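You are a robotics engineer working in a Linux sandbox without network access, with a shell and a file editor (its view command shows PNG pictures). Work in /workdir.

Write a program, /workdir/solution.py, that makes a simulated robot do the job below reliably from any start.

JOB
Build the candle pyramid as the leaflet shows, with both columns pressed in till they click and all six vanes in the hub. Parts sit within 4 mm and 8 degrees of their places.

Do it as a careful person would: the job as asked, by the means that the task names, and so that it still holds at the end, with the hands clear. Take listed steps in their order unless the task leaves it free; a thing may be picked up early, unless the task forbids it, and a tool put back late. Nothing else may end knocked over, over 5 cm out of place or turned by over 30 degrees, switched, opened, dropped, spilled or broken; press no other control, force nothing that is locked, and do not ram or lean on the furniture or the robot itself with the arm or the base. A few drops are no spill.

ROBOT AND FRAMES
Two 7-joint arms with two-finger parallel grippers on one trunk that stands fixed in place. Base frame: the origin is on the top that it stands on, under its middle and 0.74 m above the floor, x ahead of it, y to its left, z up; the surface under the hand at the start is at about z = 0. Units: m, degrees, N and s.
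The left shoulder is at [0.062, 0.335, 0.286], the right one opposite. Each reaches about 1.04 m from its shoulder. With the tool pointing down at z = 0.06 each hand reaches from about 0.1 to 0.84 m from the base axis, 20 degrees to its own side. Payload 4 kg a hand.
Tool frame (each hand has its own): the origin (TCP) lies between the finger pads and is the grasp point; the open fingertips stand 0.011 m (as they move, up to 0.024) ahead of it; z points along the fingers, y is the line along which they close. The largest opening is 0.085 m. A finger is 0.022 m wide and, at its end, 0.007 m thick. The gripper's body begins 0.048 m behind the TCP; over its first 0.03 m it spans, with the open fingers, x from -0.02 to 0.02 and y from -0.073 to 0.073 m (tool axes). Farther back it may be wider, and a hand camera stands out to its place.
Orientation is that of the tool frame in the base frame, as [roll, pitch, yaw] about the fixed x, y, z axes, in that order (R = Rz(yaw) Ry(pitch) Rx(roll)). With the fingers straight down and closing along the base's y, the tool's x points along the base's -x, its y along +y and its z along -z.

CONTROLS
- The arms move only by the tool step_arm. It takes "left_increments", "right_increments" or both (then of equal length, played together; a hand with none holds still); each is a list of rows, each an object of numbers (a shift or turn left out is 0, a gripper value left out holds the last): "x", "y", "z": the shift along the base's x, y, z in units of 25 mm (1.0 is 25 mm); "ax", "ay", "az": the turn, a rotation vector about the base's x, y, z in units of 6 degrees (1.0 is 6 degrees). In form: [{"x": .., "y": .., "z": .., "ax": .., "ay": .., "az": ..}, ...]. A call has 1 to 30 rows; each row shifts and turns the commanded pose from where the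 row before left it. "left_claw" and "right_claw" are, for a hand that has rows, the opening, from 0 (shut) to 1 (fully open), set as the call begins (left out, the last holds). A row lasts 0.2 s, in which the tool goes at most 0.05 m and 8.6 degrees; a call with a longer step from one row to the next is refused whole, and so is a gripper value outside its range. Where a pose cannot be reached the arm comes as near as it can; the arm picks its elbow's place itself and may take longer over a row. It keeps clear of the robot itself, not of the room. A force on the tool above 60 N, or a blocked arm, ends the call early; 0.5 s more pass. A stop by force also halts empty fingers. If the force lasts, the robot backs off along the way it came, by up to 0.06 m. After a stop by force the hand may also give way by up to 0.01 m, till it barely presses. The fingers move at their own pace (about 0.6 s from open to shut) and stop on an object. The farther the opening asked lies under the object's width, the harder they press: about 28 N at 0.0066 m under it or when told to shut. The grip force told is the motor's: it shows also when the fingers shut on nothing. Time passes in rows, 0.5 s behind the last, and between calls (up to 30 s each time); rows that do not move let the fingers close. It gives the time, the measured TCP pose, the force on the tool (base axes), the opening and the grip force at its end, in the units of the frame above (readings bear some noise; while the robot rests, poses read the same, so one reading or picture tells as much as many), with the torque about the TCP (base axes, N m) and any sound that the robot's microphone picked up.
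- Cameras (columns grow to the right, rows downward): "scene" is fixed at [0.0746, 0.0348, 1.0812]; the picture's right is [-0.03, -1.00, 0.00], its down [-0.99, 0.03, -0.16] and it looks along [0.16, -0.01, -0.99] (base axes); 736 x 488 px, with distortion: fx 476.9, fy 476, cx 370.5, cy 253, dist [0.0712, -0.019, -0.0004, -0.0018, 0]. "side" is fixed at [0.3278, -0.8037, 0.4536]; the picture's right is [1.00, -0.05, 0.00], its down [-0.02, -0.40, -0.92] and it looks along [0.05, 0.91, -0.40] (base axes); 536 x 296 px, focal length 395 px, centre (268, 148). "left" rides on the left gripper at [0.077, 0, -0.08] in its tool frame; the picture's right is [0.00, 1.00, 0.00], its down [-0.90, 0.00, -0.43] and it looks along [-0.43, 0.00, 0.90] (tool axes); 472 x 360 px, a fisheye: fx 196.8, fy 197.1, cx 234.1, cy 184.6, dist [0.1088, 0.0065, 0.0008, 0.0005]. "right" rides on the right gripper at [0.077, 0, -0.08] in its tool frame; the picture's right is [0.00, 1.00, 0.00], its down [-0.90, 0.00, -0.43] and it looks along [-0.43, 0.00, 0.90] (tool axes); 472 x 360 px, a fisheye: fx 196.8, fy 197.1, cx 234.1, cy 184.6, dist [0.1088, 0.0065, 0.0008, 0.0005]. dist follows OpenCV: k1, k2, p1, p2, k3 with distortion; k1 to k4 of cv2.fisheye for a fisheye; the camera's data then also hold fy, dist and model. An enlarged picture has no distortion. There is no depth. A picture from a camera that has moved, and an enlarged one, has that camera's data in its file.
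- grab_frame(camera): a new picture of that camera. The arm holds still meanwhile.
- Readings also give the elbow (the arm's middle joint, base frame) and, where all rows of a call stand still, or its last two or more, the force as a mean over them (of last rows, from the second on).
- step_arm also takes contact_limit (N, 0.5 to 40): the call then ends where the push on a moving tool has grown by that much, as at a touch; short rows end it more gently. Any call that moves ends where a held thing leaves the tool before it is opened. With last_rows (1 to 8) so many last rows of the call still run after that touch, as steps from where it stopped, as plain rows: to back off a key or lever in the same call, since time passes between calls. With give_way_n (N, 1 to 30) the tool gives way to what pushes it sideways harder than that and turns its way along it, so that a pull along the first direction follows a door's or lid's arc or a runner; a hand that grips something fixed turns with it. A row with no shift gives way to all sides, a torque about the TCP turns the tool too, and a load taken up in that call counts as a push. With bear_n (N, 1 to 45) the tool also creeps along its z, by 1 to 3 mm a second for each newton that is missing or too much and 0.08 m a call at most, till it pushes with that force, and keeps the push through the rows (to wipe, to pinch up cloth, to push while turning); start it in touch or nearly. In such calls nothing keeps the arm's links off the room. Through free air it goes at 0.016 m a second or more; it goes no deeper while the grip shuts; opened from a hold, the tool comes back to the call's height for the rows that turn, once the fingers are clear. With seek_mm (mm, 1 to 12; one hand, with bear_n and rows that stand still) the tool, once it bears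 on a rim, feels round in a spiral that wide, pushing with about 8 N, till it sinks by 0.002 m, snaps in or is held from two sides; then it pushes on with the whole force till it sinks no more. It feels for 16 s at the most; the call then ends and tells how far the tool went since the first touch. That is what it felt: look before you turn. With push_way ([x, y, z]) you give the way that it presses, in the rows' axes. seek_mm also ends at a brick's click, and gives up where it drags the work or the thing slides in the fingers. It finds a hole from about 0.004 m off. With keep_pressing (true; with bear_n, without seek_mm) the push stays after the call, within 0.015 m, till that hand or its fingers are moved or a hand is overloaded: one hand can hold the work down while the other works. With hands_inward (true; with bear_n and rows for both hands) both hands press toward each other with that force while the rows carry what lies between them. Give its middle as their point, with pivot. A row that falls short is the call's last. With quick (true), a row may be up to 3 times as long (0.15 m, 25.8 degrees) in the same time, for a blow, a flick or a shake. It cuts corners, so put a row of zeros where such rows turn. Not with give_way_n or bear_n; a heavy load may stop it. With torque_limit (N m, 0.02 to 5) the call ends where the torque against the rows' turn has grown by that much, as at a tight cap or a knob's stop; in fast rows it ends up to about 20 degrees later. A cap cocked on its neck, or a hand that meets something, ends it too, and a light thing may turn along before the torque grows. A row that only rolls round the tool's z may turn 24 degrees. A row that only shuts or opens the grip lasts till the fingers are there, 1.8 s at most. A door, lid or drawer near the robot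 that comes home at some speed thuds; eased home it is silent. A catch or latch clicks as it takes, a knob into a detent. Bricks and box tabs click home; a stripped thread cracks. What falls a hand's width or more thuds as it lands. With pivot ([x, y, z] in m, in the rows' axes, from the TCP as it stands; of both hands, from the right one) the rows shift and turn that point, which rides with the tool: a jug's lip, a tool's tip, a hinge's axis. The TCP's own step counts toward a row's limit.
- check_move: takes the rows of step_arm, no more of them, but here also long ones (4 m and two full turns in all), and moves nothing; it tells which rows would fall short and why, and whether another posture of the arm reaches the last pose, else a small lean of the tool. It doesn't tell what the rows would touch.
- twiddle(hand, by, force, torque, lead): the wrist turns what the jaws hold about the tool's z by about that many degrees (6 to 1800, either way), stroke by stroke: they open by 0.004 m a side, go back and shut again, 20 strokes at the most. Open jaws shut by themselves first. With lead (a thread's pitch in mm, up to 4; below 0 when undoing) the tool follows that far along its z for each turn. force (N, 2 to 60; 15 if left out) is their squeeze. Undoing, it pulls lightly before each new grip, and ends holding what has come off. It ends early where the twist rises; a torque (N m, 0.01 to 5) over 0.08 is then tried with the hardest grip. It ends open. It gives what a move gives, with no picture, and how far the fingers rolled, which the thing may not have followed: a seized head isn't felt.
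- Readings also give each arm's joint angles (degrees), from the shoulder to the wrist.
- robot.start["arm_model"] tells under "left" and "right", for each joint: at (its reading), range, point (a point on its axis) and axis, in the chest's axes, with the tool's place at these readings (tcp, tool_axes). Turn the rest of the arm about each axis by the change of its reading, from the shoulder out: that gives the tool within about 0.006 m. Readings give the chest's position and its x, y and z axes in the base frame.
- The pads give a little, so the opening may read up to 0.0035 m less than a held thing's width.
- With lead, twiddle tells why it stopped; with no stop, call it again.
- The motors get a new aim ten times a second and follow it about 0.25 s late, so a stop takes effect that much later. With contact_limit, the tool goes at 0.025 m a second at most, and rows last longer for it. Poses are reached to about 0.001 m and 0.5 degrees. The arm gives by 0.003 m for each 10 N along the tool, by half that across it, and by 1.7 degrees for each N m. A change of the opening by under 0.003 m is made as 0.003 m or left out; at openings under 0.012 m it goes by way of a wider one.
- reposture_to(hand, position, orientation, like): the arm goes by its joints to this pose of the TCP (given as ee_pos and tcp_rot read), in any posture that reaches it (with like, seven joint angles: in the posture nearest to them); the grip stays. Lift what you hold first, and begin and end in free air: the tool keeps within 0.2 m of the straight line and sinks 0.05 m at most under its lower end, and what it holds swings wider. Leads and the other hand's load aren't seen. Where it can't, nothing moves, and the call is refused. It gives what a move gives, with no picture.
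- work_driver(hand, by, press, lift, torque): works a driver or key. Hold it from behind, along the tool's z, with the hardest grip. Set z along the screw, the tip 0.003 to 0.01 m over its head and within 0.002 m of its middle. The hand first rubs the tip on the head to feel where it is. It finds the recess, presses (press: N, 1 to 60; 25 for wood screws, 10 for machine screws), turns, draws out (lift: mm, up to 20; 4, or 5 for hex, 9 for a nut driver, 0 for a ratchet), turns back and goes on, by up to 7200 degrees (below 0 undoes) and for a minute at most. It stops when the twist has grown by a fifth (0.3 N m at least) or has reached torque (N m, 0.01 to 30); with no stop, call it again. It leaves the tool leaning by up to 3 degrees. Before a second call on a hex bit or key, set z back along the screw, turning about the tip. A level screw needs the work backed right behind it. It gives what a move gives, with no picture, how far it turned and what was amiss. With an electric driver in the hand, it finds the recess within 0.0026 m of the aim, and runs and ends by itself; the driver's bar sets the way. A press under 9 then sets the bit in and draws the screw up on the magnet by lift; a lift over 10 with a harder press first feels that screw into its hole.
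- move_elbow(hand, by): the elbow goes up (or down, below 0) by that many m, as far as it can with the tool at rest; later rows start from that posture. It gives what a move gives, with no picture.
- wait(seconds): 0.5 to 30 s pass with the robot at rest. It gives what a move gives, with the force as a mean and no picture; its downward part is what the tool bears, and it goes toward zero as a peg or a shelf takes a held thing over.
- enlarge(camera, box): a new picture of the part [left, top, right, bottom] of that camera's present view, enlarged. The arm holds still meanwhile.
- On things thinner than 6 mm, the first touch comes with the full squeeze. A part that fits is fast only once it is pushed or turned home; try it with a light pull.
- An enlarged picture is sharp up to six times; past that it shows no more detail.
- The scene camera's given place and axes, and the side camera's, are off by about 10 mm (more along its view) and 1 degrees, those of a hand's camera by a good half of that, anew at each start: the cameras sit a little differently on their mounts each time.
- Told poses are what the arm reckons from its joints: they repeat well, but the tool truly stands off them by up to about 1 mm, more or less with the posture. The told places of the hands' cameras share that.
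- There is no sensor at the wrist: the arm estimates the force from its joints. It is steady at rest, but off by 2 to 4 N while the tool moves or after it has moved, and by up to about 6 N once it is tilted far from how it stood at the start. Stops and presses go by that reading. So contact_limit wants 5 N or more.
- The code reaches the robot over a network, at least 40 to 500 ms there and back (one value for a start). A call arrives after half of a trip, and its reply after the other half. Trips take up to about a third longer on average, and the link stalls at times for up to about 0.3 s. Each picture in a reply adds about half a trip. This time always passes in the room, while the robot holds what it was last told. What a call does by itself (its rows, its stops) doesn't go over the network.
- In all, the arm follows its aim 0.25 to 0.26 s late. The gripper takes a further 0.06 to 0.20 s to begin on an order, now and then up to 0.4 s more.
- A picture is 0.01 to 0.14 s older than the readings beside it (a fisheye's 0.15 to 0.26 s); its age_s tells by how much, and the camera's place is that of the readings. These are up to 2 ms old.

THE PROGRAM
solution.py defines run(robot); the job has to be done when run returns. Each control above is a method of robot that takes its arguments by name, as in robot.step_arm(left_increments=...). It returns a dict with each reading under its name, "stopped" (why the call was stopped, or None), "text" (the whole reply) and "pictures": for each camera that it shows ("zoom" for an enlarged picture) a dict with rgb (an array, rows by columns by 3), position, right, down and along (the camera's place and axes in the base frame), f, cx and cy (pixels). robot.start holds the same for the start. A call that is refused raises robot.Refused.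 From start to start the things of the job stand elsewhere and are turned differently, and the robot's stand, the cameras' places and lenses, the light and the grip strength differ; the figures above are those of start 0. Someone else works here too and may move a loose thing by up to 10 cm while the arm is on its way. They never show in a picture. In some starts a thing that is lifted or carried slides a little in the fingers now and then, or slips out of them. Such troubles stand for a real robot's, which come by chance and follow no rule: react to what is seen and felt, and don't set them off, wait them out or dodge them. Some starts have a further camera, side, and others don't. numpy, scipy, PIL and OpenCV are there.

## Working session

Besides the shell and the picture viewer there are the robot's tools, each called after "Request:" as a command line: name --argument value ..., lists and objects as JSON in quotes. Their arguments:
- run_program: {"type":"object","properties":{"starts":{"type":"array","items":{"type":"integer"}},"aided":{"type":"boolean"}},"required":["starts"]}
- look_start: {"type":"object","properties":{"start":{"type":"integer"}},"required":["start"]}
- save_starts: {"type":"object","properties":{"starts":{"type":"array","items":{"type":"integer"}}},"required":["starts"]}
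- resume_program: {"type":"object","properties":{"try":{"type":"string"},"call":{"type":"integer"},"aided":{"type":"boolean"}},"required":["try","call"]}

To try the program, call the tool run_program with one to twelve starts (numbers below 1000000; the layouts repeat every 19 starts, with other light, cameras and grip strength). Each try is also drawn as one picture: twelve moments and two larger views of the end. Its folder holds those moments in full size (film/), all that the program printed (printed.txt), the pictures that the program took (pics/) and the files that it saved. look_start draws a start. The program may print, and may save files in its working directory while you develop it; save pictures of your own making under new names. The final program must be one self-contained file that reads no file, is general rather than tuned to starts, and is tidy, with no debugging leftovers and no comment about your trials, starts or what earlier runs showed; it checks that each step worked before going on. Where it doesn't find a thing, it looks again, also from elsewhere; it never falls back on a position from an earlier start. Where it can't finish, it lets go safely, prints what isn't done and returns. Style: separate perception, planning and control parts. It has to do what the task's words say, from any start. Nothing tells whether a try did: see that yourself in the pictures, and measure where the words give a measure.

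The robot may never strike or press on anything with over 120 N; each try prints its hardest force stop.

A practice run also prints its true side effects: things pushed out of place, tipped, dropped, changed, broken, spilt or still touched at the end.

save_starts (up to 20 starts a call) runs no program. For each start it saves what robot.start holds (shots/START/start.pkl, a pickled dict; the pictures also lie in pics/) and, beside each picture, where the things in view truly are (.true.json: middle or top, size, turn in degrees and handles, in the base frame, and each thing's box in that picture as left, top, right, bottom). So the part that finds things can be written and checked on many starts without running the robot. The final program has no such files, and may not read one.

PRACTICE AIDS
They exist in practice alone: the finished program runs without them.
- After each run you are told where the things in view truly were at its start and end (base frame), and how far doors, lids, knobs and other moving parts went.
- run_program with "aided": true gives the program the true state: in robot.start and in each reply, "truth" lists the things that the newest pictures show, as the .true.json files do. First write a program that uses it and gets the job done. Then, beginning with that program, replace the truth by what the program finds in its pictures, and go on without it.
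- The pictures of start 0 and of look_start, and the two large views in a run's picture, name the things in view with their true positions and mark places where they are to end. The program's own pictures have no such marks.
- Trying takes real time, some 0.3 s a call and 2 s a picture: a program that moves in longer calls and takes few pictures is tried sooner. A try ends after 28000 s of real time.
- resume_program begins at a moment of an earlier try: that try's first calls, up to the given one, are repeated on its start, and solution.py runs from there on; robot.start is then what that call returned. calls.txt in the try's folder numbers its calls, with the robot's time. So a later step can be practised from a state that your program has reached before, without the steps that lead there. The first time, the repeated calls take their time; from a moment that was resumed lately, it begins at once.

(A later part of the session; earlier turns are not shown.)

View /workdir/view/a.png

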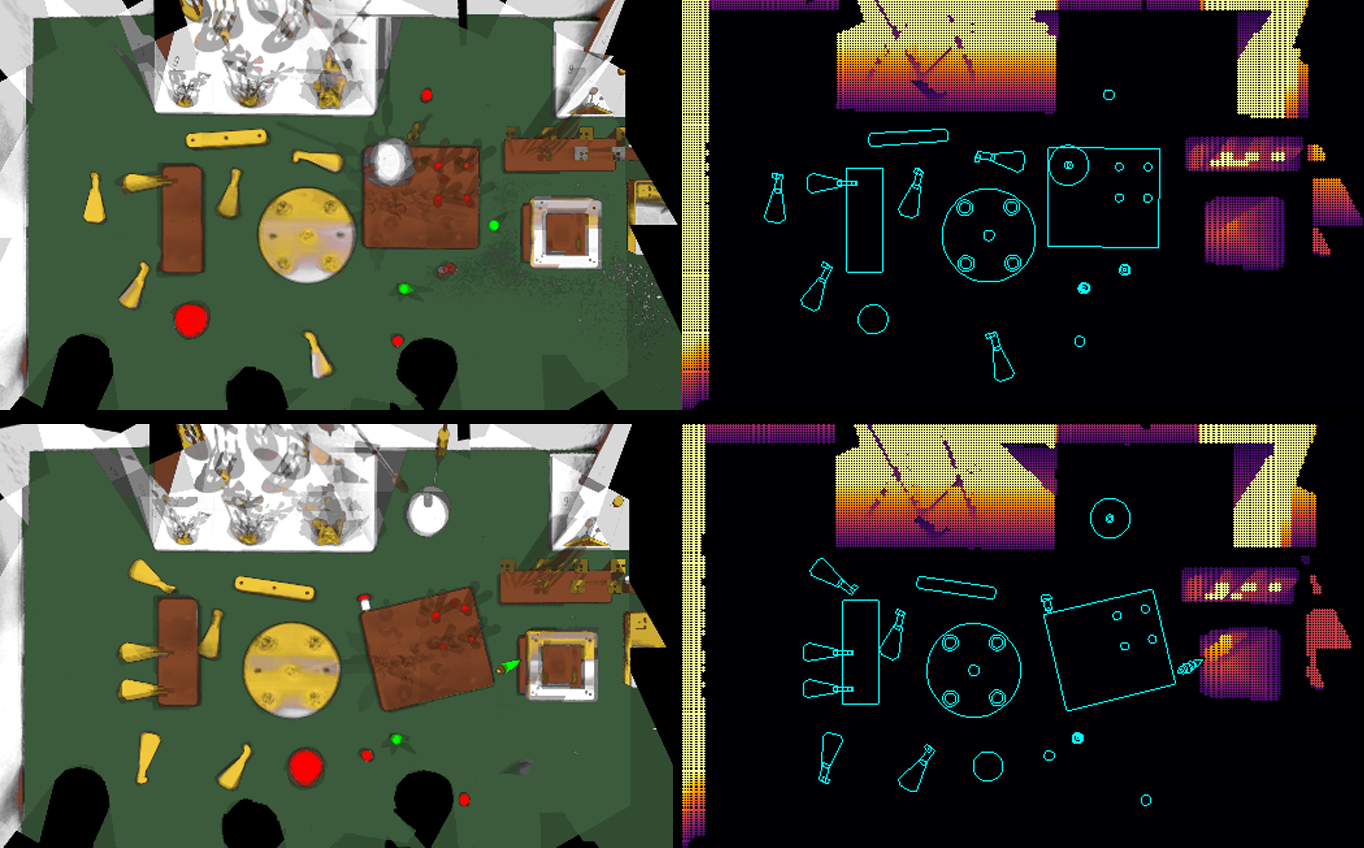

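```bash
cd /workdir && wc -l src/*.py dev/*.py && cat src/a_geometry.py src/b_shapes_core.py
```

```text
   137 src/a_geometry.py
   148 src/b_shapes_core.py
   141 src/c_kit.py
   215 src/d_fit.py
    78 src/e_room.py
   238 src/f_find.py
   258 src/g_motion.py
    16 src/h_grasp.py
   110 src/i_control.py
    66 src/j_mover.py
    58 dev/base.py
     4 dev/build.py
    28 dev/c1.py
    14 dev/c2.py
    34 dev/col.py
    21 dev/devbase.py
    24 dev/e1.py
    32 dev/e2.py
    52 dev/e3.py
    35 dev/e4.py
    23 dev/e5.py
    73 dev/exp.py
    37 dev/f1.py
    25 dev/fake.py
    23 dev/k0.py
    28 dev/k1.py
    58 dev/kin.py
    24 dev/lg.py
     5 dev/load.py
    12 dev/mont.py
     8 dev/s1.py
    10 dev/t1.py
    78 dev/tools.py
    11 dev/v1.py
    21 dev/v2.py
     5 dev/v3.py
    16 dev/v4.py
    33 dev/v5.py
     9 dev/v6.py
    19 dev/v7.py
    20 dev/w1.py
  2247 total
"""Builds the candle pyramid of the leaflet with a two-armed robot.

The file has these parts, in this order: geometry, the shapes of the kit, perception, planning, control, the job.
Lengths are in metres and angles in degrees, unless a name or a docstring says otherwise.
"""
import functools
import itertools
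import math
from dataclasses import dataclass, field

import cv2
import numpy as np
from scipy import ndimage
from scipy.spatial import ConvexHull, cKDTree
from scipy.spatial.transform import Rotation

# ======================================================================================================================
# Geometry
# ======================================================================================================================

MM = 0.001
X, Y, Z = np.eye(3)
HANDS = ("left", "right")


def unit(v):
    v = np.asarray(v, float)
    return v / np.maximum(np.linalg.norm(v, axis=-1, keepdims=True), 1e-12)


def norm(v):
    return np.linalg.norm(v, axis=-1)


def wrap(angle, period=360.0):
    return (angle + period / 2) % period - period / 2


def heading(v):
    return math.degrees(math.atan2(v[1], v[0]))


def angle_between(a, b):
    return math.degrees(math.acos(np.clip(unit(a) @ unit(b), -1, 1)))


def turn(axis, angle):
    """The rotation matrix about an axis."""
    x, y, z = unit(axis)
    c, s = math.cos(math.radians(angle)), math.sin(math.radians(angle))
    k = np.array([[0, -z, y], [z, 0, -x], [-y, x, 0]])
    return np.eye(3) + s * k + (1 - c) * k @ k


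def turn_onto(a, b):
    """The least rotation that takes direction a to direction b."""
    axis = np.cross(a, b)
    if norm(axis) < 1e-9:
        axis = np.cross(a, X if abs(unit(a)[0]) < 0.9 else Y)
    return turn(axis, angle_between(a, b))


def rotation_vector(rot):
    return Rotation.from_matrix(rot).as_rotvec(degrees=True)


def pose(place=(0, 0, 0), rot=None):
    out = np.eye(4)
    out[:3, 3] = place
    if rot is not None:
        out[:3, :3] = rot
    return out


def spin(angle):
    """The pose that turns about z."""
    return pose(rot=turn(Z, angle))


def inverse(t):
    return pose(-t[:3, :3].T @ t[:3, 3], t[:3, :3].T)


def carry(t, points):
    """Points given in frame t, in the frame that t is given in."""
    return np.asarray(points) @ t[:3, :3].T + t[:3, 3]


def shifted(t, by):
    return pose(t[:3, 3] + by, t[:3, :3])


def nudged(t, step):
    """A pose moved by (shift in metres, rotation vector in radians) in its own axes."""
    return t @ pose(step[:3], Rotation.from_rotvec(step[3:]).as_matrix())


def difference(a, b):
    """The step with which nudged takes pose a to pose b."""
    d = inverse(a) @ b
    return np.concatenate([d[:3, 3], Rotation.from_matrix(d[:3, :3]).as_rotvec()])


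def between(a, b, share):
    rot = Rotation.from_rotvec(share * Rotation.from_matrix(b[:3, :3] @ a[:3, :3].T).as_rotvec()).as_matrix()
    return pose(a[:3, 3] + share * (b[:3, 3] - a[:3, 3]), rot @ a[:3, :3])


def lean(t):
    """How far a pose's z is off the vertical."""
    return angle_between(t[:3, 2], Z)


def ring(radius, count, phase=0.0, z=0.0):
    a = np.radians(phase + 360.0 * np.arange(count) / count)
    return np.stack([radius * np.cos(a), radius * np.sin(a), np.full(count, z)], 1)


def thinned(points, spacing):
    """The first of the points in each cube of a grid."""
    return points[np.sort(np.unique(np.floor(points / spacing).astype(int), axis=0, return_index=True)[1])]


def raised(t, height):
    """A pose lifted to a height, if it is lower."""
    return shifted(t, max(0.0, height - t[2, 3]) * Z)


def line(a, b, step=0.015, twist=5.0):
    """Poses along the straight way from a to b, without a."""
    d = difference(a, b)
    count = max(1, math.ceil(norm(d[:3]) / step), math.ceil(math.degrees(norm(d[3:])) / twist))
    return [between(a, b, (k + 1) / count) for k in range(count)]


def other_hand(hand):
    return HANDS[1 - HANDS.index(hand)]


# ======================================================================================================================
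# Shapes: things are unions of convex solids, with holes marked on their faces
# ======================================================================================================================

OUTLINE, CREASE, RIM = 0, 1, 2


def near_rays(eye, points, centre, radius):
    """Which of the rays from an eye to some points meet a ball."""
    rays = points - eye
    share = np.clip(rays @ (centre - eye) / (rays * rays).sum(1), 0, 1)
    return np.flatnonzero(norm(eye + share[:, None] * rays - centre) < radius)


class Solid:
    """The convex hull of some points."""

    def __init__(self, points, colour):
        self.colour = colour
        self.hull = ConvexHull(points)
        self.corners = self.hull.points[self.hull.vertices]
        self.planes = self.hull.equations[np.unique(self.hull.equations.round(5), axis=0, return_index=True)[1]]
        self.middle = (self.corners.min(0) + self.corners.max(0)) / 2
        self.radius = norm(self.corners - self.middle).max()

    def edges(self):
        """Both ends of each edge, and the normals of the faces that meet there."""
        hull = self.hull
        face, corner = np.nonzero(hull.neighbors > np.arange(len(hull.neighbors))[:, None])
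        one, other = hull.equations[face, :3], hull.equations[hull.neighbors[face, corner], :3]
        ends = [hull.points[hull.simplices[face, (corner + k) % 3]] for k in (1, 2)]
        real = (one * other).sum(1) < 0.9999
        return ends[0][real], ends[1][real], one[real], other[real]

    def hides(self, eye, points, margin):
        """Which points lie behind this solid, grown by the margin."""
        near = near_rays(eye, points, self.middle, self.radius + abs(margin))
        hidden = np.zeros(len(points), bool)
        if len(near):
            start = self.planes[:, :3] @ eye + self.planes[:, 3] - margin
            rate = (points[near] - eye) @ self.planes[:, :3].T
            cross = -start / np.where(np.abs(rate) < 1e-12, 1e-12, rate)
            enter = np.where(rate < 0, cross, 0).max(1)
            hidden[near] = enter < np.where(rate >= 0, cross, 1).min(1)
        return hidden


def turned(profile, colour, at=(0, 0), sides=36):
    """A solid turned about z from a convex profile of (radius, height) in millimetres."""
    points = np.vstack([ring(r, sides, z=z) for r, z in profile])
    return Solid((points + [at[0], at[1], 0]) * MM, colour)


def rounded(radius, middle, low, high, count=9, stretch=1.0):
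    """The profile of a ball between two latitudes."""
    return [(radius * math.cos(a), middle + stretch * radius * math.sin(a))
            for a in np.radians(np.linspace(low, high, count))]


def prism(outline, low, high, colour, frame=np.eye(4)):
    """A solid from a convex outline in x and y and two heights, in millimetres."""
    points = [(x, y, z) for x, y in outline for z in (low, high)]
    return Solid(carry(frame, np.array(points) * MM), colour)


def oblong(length, width, corner=0.0):
    """The outline of a rectangle with round corners."""
    return [(math.copysign(length / 2 - corner, x) + corner * x, math.copysign(width / 2 - corner, y) + corner * y)
            for x, y, _ in ring(1, 24, 7.5)]


def block(xs, ys, zs, colour="dark"):
    return prism(list(itertools.product(xs, ys)), *zs, colour)


def round_hole(x, y, z, width, way=1):
    """A hole's rim in millimetres, and whether it opens along z or against it."""
    return (ring(width / 2, 24, z=z) + [x, y, 0]) * MM, way


def square_hole(x, y, z, width, yaw=0.0):
    return (ring(width / math.sqrt(2), 4, 45 + yaw, z) + [x, y, 0]) * MM, 1


class Shape:
    """A rigid thing, with points along all edges that a camera may see."""

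    def __init__(self, name, solids, holes=(), spacing=0.7 * MM):
        self.name, self.solids, self.holes = name, solids, holes
        self.corners = np.vstack([solid.corners for solid in solids])
        self.middle = (self.corners.min(0) + self.corners.max(0)) / 2
        self.radius = norm(self.corners - self.middle).max()
        lines = []
        for index, solid in enumerate(solids):
            a, b, one, other = solid.edges()
            lines.append((a, b, one, other, one + other, np.full(len(a), index)))
        for rim, way in holes:
            face, following = np.tile(way * Z, (len(rim), 1)), np.roll(rim, 1, 0)
            lines.append((rim, following, face, face, (rim + following) / 2 - rim.mean(0), np.full(len(rim), -1)))
        a, b, one, other, outward, owner = (np.concatenate(column) for column in zip(*lines))
        counts = np.ceil(norm(b - a) / spacing).astype(int)
        line = np.repeat(np.arange(len(a)), counts)
        share = (np.arange(len(line)) - np.repeat(np.cumsum(counts) - counts, counts) + 0.5) / counts[line]
        self.points = a[line] + share[:, None] * (b - a)[line]
        self.tangents, self.outward, self.owner = unit(b - a)[line], unit(outward)[line], owner[line]
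        self.faces = one[line], other[line]
        self.sharp = ((one * other).sum(1) < math.cos(math.radians(50)))[line]

    def candidates(self, eye):
        """The edge points that face an eye, and their kinds."""
        rays = eye - self.points
        one, other = ((face * rays).sum(1) > 0 for face in self.faces)
        kinds = np.where(self.owner < 0, RIM, np.where(one != other, OUTLINE, CREASE))
        index = np.flatnonzero((one != other) | (one & other & (self.sharp | (self.owner < 0))))
        return index, kinds[index]

    def hides(self, eye, points, margin):
        hidden = np.zeros(len(points), bool)
        if len(near_rays(eye, points, self.middle, self.radius + abs(margin))):
            for solid in self.solids:
                hidden |= solid.hides(eye, points, margin)
        return hidden

    def visible(self, where, eye, blockers):
        """Some of the edge points that face an eye, in the base frame, and whether each is in plain view."""
        own_eye = carry(inverse(where), eye)
        index = self.candidates(own_eye)[0]
        points = self.points[index[::max(1, len(index) // 150)]]
        points = carry(where, points[~self.hides(own_eye, points, -0.04 * MM)])
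        hidden = np.zeros(len(points), bool)
        for other, place in blockers:
            back = inverse(place)
            hidden |= other.hides(carry(back, eye), carry(back, points), 0.7 * MM)
        return points, ~hidden

    def skin(self):
        """Points all over the surface, a few millimetres apart."""
        spacing, chance = max(2 * MM, self.radius / 40), np.random.default_rng(0)
        found = [self.corners, self.points]
        for solid in self.solids:
            triangles = solid.hull.points[solid.hull.simplices]
            areas = norm(np.cross(triangles[:, 1] - triangles[:, 0], triangles[:, 2] - triangles[:, 0])) / 2
            drawn = chance.choice(len(areas), int(3 * areas.sum() / spacing ** 2), p=areas / areas.sum())
            found.append(np.einsum("nk,nkd->nd", chance.dirichlet([1, 1, 1], len(drawn)), triangles[drawn]))
        return thinned(np.vstack(found), spacing)
```

```bash
cd /workdir && cat src/c_kit.py src/d_fit.py
```

```text
# ======================================================================================================================
# Shapes of the kit and of the gripper, in millimetres. A part's z is its axis in the pyramid.
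# ======================================================================================================================

BASE_TOP, COLUMN_REACH, CUPS = 16.0, 64.0, list(itertools.product((45.0, -45.0), (53.6, -53.6)))
COLUMN_HEAD, COLUMN_TOP, COLUMN_PEG = 126.5, 146.5, 10.0
DISC_TOP, DISC_REACH, SHAFT_TOP = 30.0, 25.0, 190.0
BAR_TOP, HUB_TOP, HUB_REACH, VANE_PEG = 10.0, 22.0, 18.0, 12.5


def pin(width, low, high, colour, chamfer=0.7):
    r = width / 2
    return turned([(r - chamfer, low), (r, low + chamfer), (r, high - chamfer), (r - chamfer, high)], colour, sides=24)


def base_shape():
    solids = [turned([(89.8, 0), (89.8, BASE_TOP)], "wood", sides=72), turned([(10, BASE_TOP), (10, 22)], "brass")]
    holes = [round_hole(0, 0, 22, 9.2)] + [round_hole(side * COLUMN_REACH, 0, BASE_TOP, 8.6) for side in (1, -1)]
    for at in CUPS:
        solids += [turned([(15, BASE_TOP), (15, 18)], "brass", at), turned([(10, 18), (10, 29)], "brass", at)]
        holes.append(round_hole(*at, 29, 15.6))
    return Shape("base", solids, holes)


def column_shape():
    beads = [turned(rounded(9.1, z, -48, 48, 7, 1.1), "red") for z in (32.5, 96.5)]
    return Shape("column", [pin(8, -COLUMN_PEG, 1, "wood"), turned([(9, 0), (9, 17), (6.3, 23)], "wood"),
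                            turned([(6.3, 23), (6.3, 106)], "wood"), *beads,
                            turned([(6.3, 106), (9, 110), (9, COLUMN_HEAD)], "wood"),
                            pin(6, COLUMN_HEAD - 1, COLUMN_TOP, "wood")])


def turntable_shape():
    solids = [pin(6, 0, SHAFT_TOP, "steel"), turned([(38, 21), (38, DISC_TOP)], "white", sides=48),
              turned([(7, 90), (7, 110)], "wood")]
    return Shape("turntable", solids, [round_hole(x, y, DISC_TOP, 6.6) for x, y, _ in ring(DISC_REACH, 3)])


def tree_shape():
    tiers = [[(10.5, 16), (10.5, 18), (5.5, 27)], [(8.4, 27), (8.4, 29), (4, 37)], [(6.3, 37), (6.3, 39), (1, 53.3)]]
    return Shape("tree", [pin(6, 0, 8, "brown"), turned([(7.3, 7), (7.3, 16)], "brown"),
                          *(turned(tier, "green") for tier in tiers)])


def toadstool_shape():
    return Shape("toadstool", [pin(6, 0, 8, "white"), turned([(7.3, 7), (6.2, 26)], "white"),
                               turned([(9.5, 26)] + rounded(10.5, 27, 0, 80, 6, 0.77), "red")])


def vane_shape():
    blade = [(x, side * width) for x, width in ((24.4, 7.1), (80.6, 20.1), (88.7, 12.1)) for side in (1, -1)]
    return Shape("vane", [block((-3.9, 30), (-3.95, 3.95), (0, 9.2), "wood"),
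                          block((-3.8, 3.8), (-3.8, 3.8), (-VANE_PEG, 0), "wood"),
                          prism(blade, -1.6, 0, "wood", pose([0, 0, 4.9 * MM], turn(X, 30)))])


SHAPES = {shape.name: shape for shape in (
    base_shape(), column_shape(), turntable_shape(), tree_shape(), toadstool_shape(), vane_shape(),
    Shape("candle", [turned([(5.8, 0), (7, 1.3), (7, 55.5), (1.5, 60.3)], "red")]),
    Shape("bar", [prism(oblong(152, 23.6, 8), 0, BAR_TOP, "wood")],
          [round_hole(x, 0, z, width, way) for x, width in ((-COLUMN_REACH, 6.9), (0, 7.5), (COLUMN_REACH, 6.9))
           for z, way in ((BAR_TOP, 1), (0, -1))]),
    Shape("knob", [turned(rounded(9.4, 7.6, -54, 85, 13), "red")], [round_hole(0, 0, 0, 7.5, -1)]),
    Shape("hub", [turned([(27.9, 0), (27.9, HUB_TOP)], "red", sides=48)],
          [square_hole(x, y, HUB_TOP, 8.8, 60 * k) for k, (x, y, _) in enumerate(ring(HUB_REACH, 6))]
          + [round_hole(0, 0, 0, 7.5, -1)]),
    Shape("holder", [prism(oblong(190, 215, 4), 0, 18, "brown")]),
    Shape("rack", [prism(oblong(200, 70, 4), 0, 21, "brown")],
          [square_hole(x, y, 21, 9.5) for x in (-70, 0, 70) for y in (-20, 20)]))}

KIT = {"base": 1, "holder": 1, "rack": 1, "turntable": 1, "hub": 1, "bar": 1, "column": 2, "vane": 6, "candle": 4,
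       "tree": 2, "toadstool": 1, "knob": 2}
HOLE_PERIODS = {"base": 180, "turntable": 120, "hub": 60}
OUTLINE_PERIODS = {"holder": 180, "rack": 180, "bar": 180, "vane": 360}
RESTS = {"base": [(0, 0)], "holder": [(0, 0)], "rack": [(0, 0)], "turntable": [(0, 0), (0, 31), (0, 103)],
         "hub": [(0, 0), (0, 180), (0, 90)], "bar": [(0, 0), (90, 0)], "column": [(0, 0), (0, 90)],
         "vane": [(-34, 9), (0, 0), (89, 0), (-89, 0), (150, 0)], "candle": [(0, 0), (0, 90)],
         "tree": [(0, 0), (0, 99), (0, 72)], "toadstool": [(0, 0), (0, 81), (0, 180)], "knob": [(0, 0), (0, 180)]}


def resting(kind, roll, pitch, level=0.0):
    """The pose of a part that rests at some level, with its middle over the origin."""
    rot, shape = turn(Y, pitch) @ turn(X, roll), SHAPES[kind]
    return pose([*-(rot @ shape.middle)[:2], level - (shape.corners @ rot[2]).min()], rot)


BALL = Shape("ball", [turned(rounded(65, 0, -75, 75, 5), "white", sides=10)], spacing=0.05)
PILLAR = Shape("pillar", [turned([(53, 0), (53, 290)], "white", sides=12)], spacing=0.05)
MAST = Shape("mast", [turned([(50, 0), (50, 100)], "dark", sides=12), block((-85, 75), (-28, 28), (60, 125)),
                      turned([(22, 100), (22, 1000)], "dark", sides=8)], spacing=0.02)
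WIDEST = 0.085
MOUNT = pose([0.077, 0, -0.08], turn(Y, -25.5) @ turn(Z, 90))
FISHEYE = {"focal": np.array([196.8, 197.1]), "centre": np.array([234.1, 184.6]), "size": np.array([472, 360])}


def fisheye_pixels(seen):
    """Where points of a hand camera's frame lie in its plain picture."""
    angle = np.arctan2(norm(seen[..., :2]), seen[..., 2])[..., None]
    return FISHEYE["centre"] + FISHEYE["focal"] * unit(seen[..., :2]) * (angle + 0.1088 * angle ** 3 + 0.0065 * angle ** 5)


def fingertip(opening):
    """How far the fingertips stand ahead of the TCP."""
    return math.sqrt(0.057 ** 2 - (opening / 2 - 0.0056) ** 2) - 0.0326


def gripper_blocks(opening):
    """The hand as rows of (x from, x to, y from, y to, z from, z to, rounding), mirrored in y; the camera is last."""
    half, tip = opening / 2 / MM, fingertip(opening) / MM
    return np.array([(-11, 11, half, half + 7, tip - 38, tip, 0),
                     (-7, 7, half, half + 13.5, tip - 38, tip - 6, 0),
                     (-20, 20, half, half + 33, tip - 55, tip - 37, 0),
                     (-20, 20, min(half, 10), 62 + 0.3 * half, -100, tip - 53, 0),
                     (-22, 22, 0, 45, -100, -48, 0),
                     (0, 0, 0, 0, -132, -90, 40),
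                     (0, 0, 0, 0, -260, -132, 47),
                     (-55, -30, 0, 18, -123, -83, 0),
                     (30, 81, 0, 46, -173, -131, 0),
                     (30, 99, 0, 22, -125, -80, 0)]) * MM


@functools.lru_cache(maxsize=None)
def _gripper_shape(millimetres, with_camera):
    solids = []
    for x0, x1, y0, y1, z0, z1, rounding in gripper_blocks(millimetres * MM)[:None if with_camera else -1] / MM:
        if rounding:
            solids.append(turned([(rounding, z0), (rounding, z1)], "dark", sides=12))
        else:
            solids += [block((x0, x1), (side * y0, side * y1), (z0, z1)) for side in (1, -1)]
    return Shape("gripper", solids, spacing=5 * MM)


def gripper_shape(opening, with_camera=True):
    return _gripper_shape(round(opening / MM), with_camera)


def hand_turn(side, tilt=0.0):
    """The tool pointing down with its camera toward a heading; a tilt leans the hand over to the camera's side."""
    return turn(Z, side) @ turn(Y, tilt) @ np.diag([1.0, -1.0, -1.0])


# ======================================================================================================================
# Perception 1: fitting shapes to the edges in pictures
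# ======================================================================================================================

class Unknown:
    """A pose to be estimated. Its doubt is given as shifts in mm and turns in degrees, in its parent's axes."""

    def __init__(self, value, shift, twist):
        self.value, self.prior = value.copy(), value.copy()
        doubt = np.concatenate([np.broadcast_to(shift, 3) * MM, np.radians(np.broadcast_to(twist, 3))])
        self.weight = np.kron(np.eye(2), value[:3, :3]) / doubt[:, None]
        self.spread = np.linalg.inv(self.weight.T @ self.weight)


def through(chain):
    """The product of a chain of poses and unknowns."""
    out = np.eye(4)
    for link in chain:
        out = out @ (link.value if isinstance(link, Unknown) else link)
    return out


class Picture:
    """A picture without distortion; its chain takes points of the base frame into the camera's frame.

    The chain's first link is the camera's wobble. The cover is the robot's own parts, as (shape, pose).
    """

    GRAIN = 100

    def __init__(self, data, chain, hand, cover=()):
        self.chain, self.hand, self.cover = chain, hand, list(cover)
        self.focal, self.centre = data["f"], np.array([data["cx"], data["cy"]])
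        self.size = np.array(data["rgb"].shape[1::-1])
        self.smooth = cv2.GaussianBlur(data["rgb"].astype(np.int16) * self.GRAIN, (0, 0), 0.9)

    @property
    def wobble(self):
        return self.chain[0]

    @property
    def camera(self):
        return inverse(through(self.chain))

    def pixels(self, seen):
        """Where points of the camera's frame lie in the picture."""
        return self.focal * seen[..., :2] / np.maximum(seen[..., 2:], 1e-3) + self.centre

    def project(self, points):
        return self.pixels(carry(through(self.chain), points))

    def shows(self, pixels, border=3):
        return ((pixels > border) & (pixels < self.size - 1 - border)).all(-1)

    def sample(self, pixels, image=None):
        grid = pixels.astype(np.float32)
        return cv2.remap(self.smooth if image is None else image, grid[..., 0], grid[..., 1], cv2.INTER_LINEAR,
                         borderMode=cv2.BORDER_REPLICATE) / np.float32(self.GRAIN)

    def flow(self):
        """Each pixel's edge as its doubled angle's cosine and sine, faded where it is weak, and its brightening."""
        image = cv2.GaussianBlur(self.smooth / np.float32(self.GRAIN), (0, 0), 0.9)
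        gx, gy = (cv2.Sobel(image, cv2.CV_32F, *d) / 8 for d in ((1, 0), (0, 1)))
        xx, yy, xy = (gx * gx).sum(2), (gy * gy).sum(2), (gx * gy).sum(2)
        fade = 1 / (xx + yy + 6 * np.median(xx + yy) + 6)
        root = np.sqrt(fade / 3)
        flow = np.dstack([(xx - yy) * fade, 2 * xy * fade, gx.sum(2) * root, gy.sum(2) * root])
        return (flow * self.GRAIN).round().astype(np.int8)

    def covered(self):
        """A mask of what the robot's own parts hide."""
        mask = np.zeros(self.size[::-1], np.uint8)
        for shape, where in self.cover:
            for solid in shape.solids:
                seen = carry(through(self.chain) @ where, solid.corners)
                if (seen[:, 2] > 0.01).sum() > 2:
                    cv2.fillConvexPoly(mask, cv2.convexHull(self.pixels(seen[seen[:, 2] > 0.01]).astype(np.int32)), 1)
        return cv2.dilate(mask, np.ones((9, 9), np.uint8)) > 0


class Sighting:
    """A shape in a picture. The chain places it in the base frame; blockers are (shape, pose) that may hide it."""

    def __init__(self, picture, shape, chain, blockers=()):
        self.picture, self.shape, self.chain = picture, shape, picture.chain + list(chain)
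        eye, middle = picture.camera[:3, 3], carry(through(chain), shape.middle)[None]
        self.blockers = [(other, where) for other, where in [*picture.cover, *blockers] if len(
            near_rays(eye, middle, carry(where, other.middle), other.radius + shape.radius + 0.02))]
        self.offset = np.zeros(2)
        self.points = self.normals = self.targets = np.zeros((0, 3))
        self.support = 0.0

    def trace(self, spacing=4.0):
        """Chooses the edge points that the picture should show."""
        shape, picture, to_camera = self.shape, self.picture, through(self.chain)
        eye = inverse(to_camera)[:3, 3]
        index, kinds = shape.candidates(eye)
        seen = carry(to_camera, shape.points[index])
        pixels = picture.pixels(seen)
        keep = np.flatnonzero(picture.shows(pixels + self.offset) & (seen[:, 2] > 0.02))
        cells = (pixels[keep] // spacing).astype(int) @ [1, 4096] * 64 + shape.owner[index[keep]]
        keep = keep[np.unique(cells, return_index=True)[1]]
        keep = keep[~shape.hides(eye, shape.points[index[keep]], -0.04 * MM)]
        camera = picture.camera
        for other, where in self.blockers:
            to_other = inverse(where) @ camera
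            keep = keep[~other.hides(to_other[:3, 3], carry(to_other, seen[keep]), 0.7 * MM)]
        self.index, self.kinds, self.pixels = index[keep], kinds[keep], pixels[keep]
        self.points = shape.points[self.index]
        along, outward = (picture.pixels(carry(to_camera, self.points + 1e-4 * way[self.index])) - self.pixels
                          for way in (shape.tangents, shape.outward))
        normals = unit(along[:, ::-1] * [1, -1])
        self.normals = normals * np.where((normals * outward).sum(1) < 0, -1, 1)[:, None]
        self.depth = np.median(seen[keep, 2]) if len(keep) else 1.0
        return len(keep)

    def agreement(self, shifts):
        """For each shift in pixels, how well the picture's edges lie along the shape's, from 0 to 1."""
        step = max(1, len(self.points) // 160)
        pixels, (nx, ny), kinds = self.pixels[::step], self.normals[::step].T, self.kinds[::step]
        flow = self.picture.sample(pixels[None] + shifts[:, None], self.picture.flow.astype(np.int16))
        along = np.maximum(flow[..., 0] * (nx * nx - ny * ny) + flow[..., 1] * 2 * nx * ny, 0) ** 2
        along *= (kinds != RIM) | (flow[..., 2] * nx + flow[..., 3] * ny > 0)
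        weights = np.where(kinds == CREASE, 0.4, 1.0)
        return along @ weights / weights.sum()

    def slide(self, reach):
        """Finds the shift in the picture, of up to reach in metres, at which the edges agree best."""
        self.offset = np.zeros(2)
        if self.trace() < 12:
            return 0.0
        radius = min(reach * self.picture.focal / self.depth, 150)
        steps = np.arange(-(radius // 2.5), radius // 2.5 + 1) * 2.5
        shifts = np.stack(np.meshgrid(steps, steps), -1).reshape(-1, 2)
        shifts = shifts[norm(shifts) <= radius + 1]
        scores = self.agreement(shifts) * (1 - 0.15 * (norm(shifts) / max(radius, 1)) ** 2)
        self.offset = shifts[scores.argmax()]
        return scores.max()

    def match(self, reach):
        """Looks along each edge point's normal, reach pixels either way, for the picture's edge."""
        if self.trace() < 12:
            self.points, self.support = self.points[:0], 0.0
            return
        steps = np.arange(-reach - 1, reach + 1.01, 0.5)
        starts, tangents = self.pixels + self.offset, self.normals[:, ::-1] * [1, -1]
        lines = starts[:, None] + steps[None, :, None] * self.normals[:, None]
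        colours = sum(self.picture.sample(lines + k * tangents[:, None]) for k in (-1.5, 0, 1.5)) / 3
        change = colours[:, 2:] - colours[:, :-2]
        strength = norm(change) * ((self.kinds != RIM)[:, None] | (change.sum(2) > 0))
        peaks = (strength[:, 1:-1] >= strength[:, :-2]) & (strength[:, 1:-1] > strength[:, 2:])
        merit = peaks * np.sqrt(strength[:, 1:-1]) * np.exp(-0.5 * (steps[2:-2] / (0.7 * reach)) ** 2)
        best, rows = merit.argmax(1) + 1, np.arange(len(starts))
        before, top, after = (strength[rows, best + k] for k in (-1, 0, 1))
        found = steps[best + 1] + 0.25 * (after - before) / np.maximum(2 * top - before - after, 1e-6)
        self.weights = (merit.max(1) > 0) * top ** 4 / (top ** 4 + 7.0 ** 4) * np.where(self.kinds == CREASE, 0.5, 1)
        self.targets = starts + np.clip(found, -reach, reach)[:, None] * self.normals
        self.offset = np.zeros(2)

    def errors(self):
        """How far each edge point is off its match, in pixels, and the derivatives by each unknown of the chain."""
        seen = carry(through(self.chain), self.points)
        errors = ((self.picture.pixels(seen) - self.targets) * self.normals).sum(1)
        flat = (self.normals * seen[:, :2]).sum(1) / seen[:, 2]
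        slope = np.column_stack([self.normals, -flat]) * self.picture.focal / seen[:, 2:]
        derivatives = []
        for k, link in enumerate(self.chain):
            if isinstance(link, Unknown):
                local = slope @ through(self.chain[:k + 1])[:3, :3]
                arms = carry(through(self.chain[k + 1:]), self.points)
                derivatives.append((link, np.hstack([local, np.cross(arms, local)])))
        return errors, derivatives


def fit(sightings, unknowns, reach=0.0, rounds=(7, 5, 3.5, 2.5, 2.5)):
    """Moves the unknowns till the shapes lie on the pictures' edges, from up to reach off; gives the mean support."""
    columns = {id(unknown): slice(6 * k, 6 * k + 6) for k, unknown in enumerate(unknowns)}
    if reach:
        for sighting in sightings:
            sighting.slide(reach)
    for pixels in rounds:
        for sighting in sightings:
            sighting.match(pixels)
        for scale in (None, 0.4 * pixels, 0.3 * pixels, 0.3 * pixels):
            normal, pull = np.zeros((6 * len(unknowns),) * 2), np.zeros(6 * len(unknowns))
            for unknown in unknowns:
                at, information = columns[id(unknown)], unknown.weight.T @ unknown.weight
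                normal[at, at] += information
                pull[at] += information @ difference(unknown.prior, unknown.value)
            for sighting in (s for s in sightings if len(s.points)):
                errors, derivatives = sighting.errors()
                if scale is None and pixels != rounds[0]:
                    scale = 0.4 * pixels
                weights = sighting.weights / (1 + (errors / (scale or 1e3)) ** 2) ** 2
                weights = weights * 50 / (len(errors) + 50) / (0.22 * pixels) ** 2
                jacobian = np.zeros((len(errors), len(pull)))
                for unknown, derivative in derivatives:
                    if id(unknown) in columns:
                        jacobian[:, columns[id(unknown)]] += derivative
                normal += jacobian.T @ (weights[:, None] * jacobian)
                pull += jacobian.T @ (weights * errors)
            spread = np.linalg.inv(normal)
            step = -spread @ pull
            for unknown in unknowns:
                at = columns[id(unknown)]
                unknown.value, unknown.spread = nudged(unknown.value, step[at]), spread[at, at]
    for sighting in (s for s in sightings if len(s.points)):
        close = np.abs(sighting.errors()[0]) < 1.2
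        worth = np.where(sighting.kinds == CREASE, 0.5, 1)
        sighting.support = float(sighting.weights @ close / worth.sum())
    counts = np.array([len(s.points) for s in sightings])
    return float(counts @ [s.support for s in sightings] / max(counts.sum(), 1))
```

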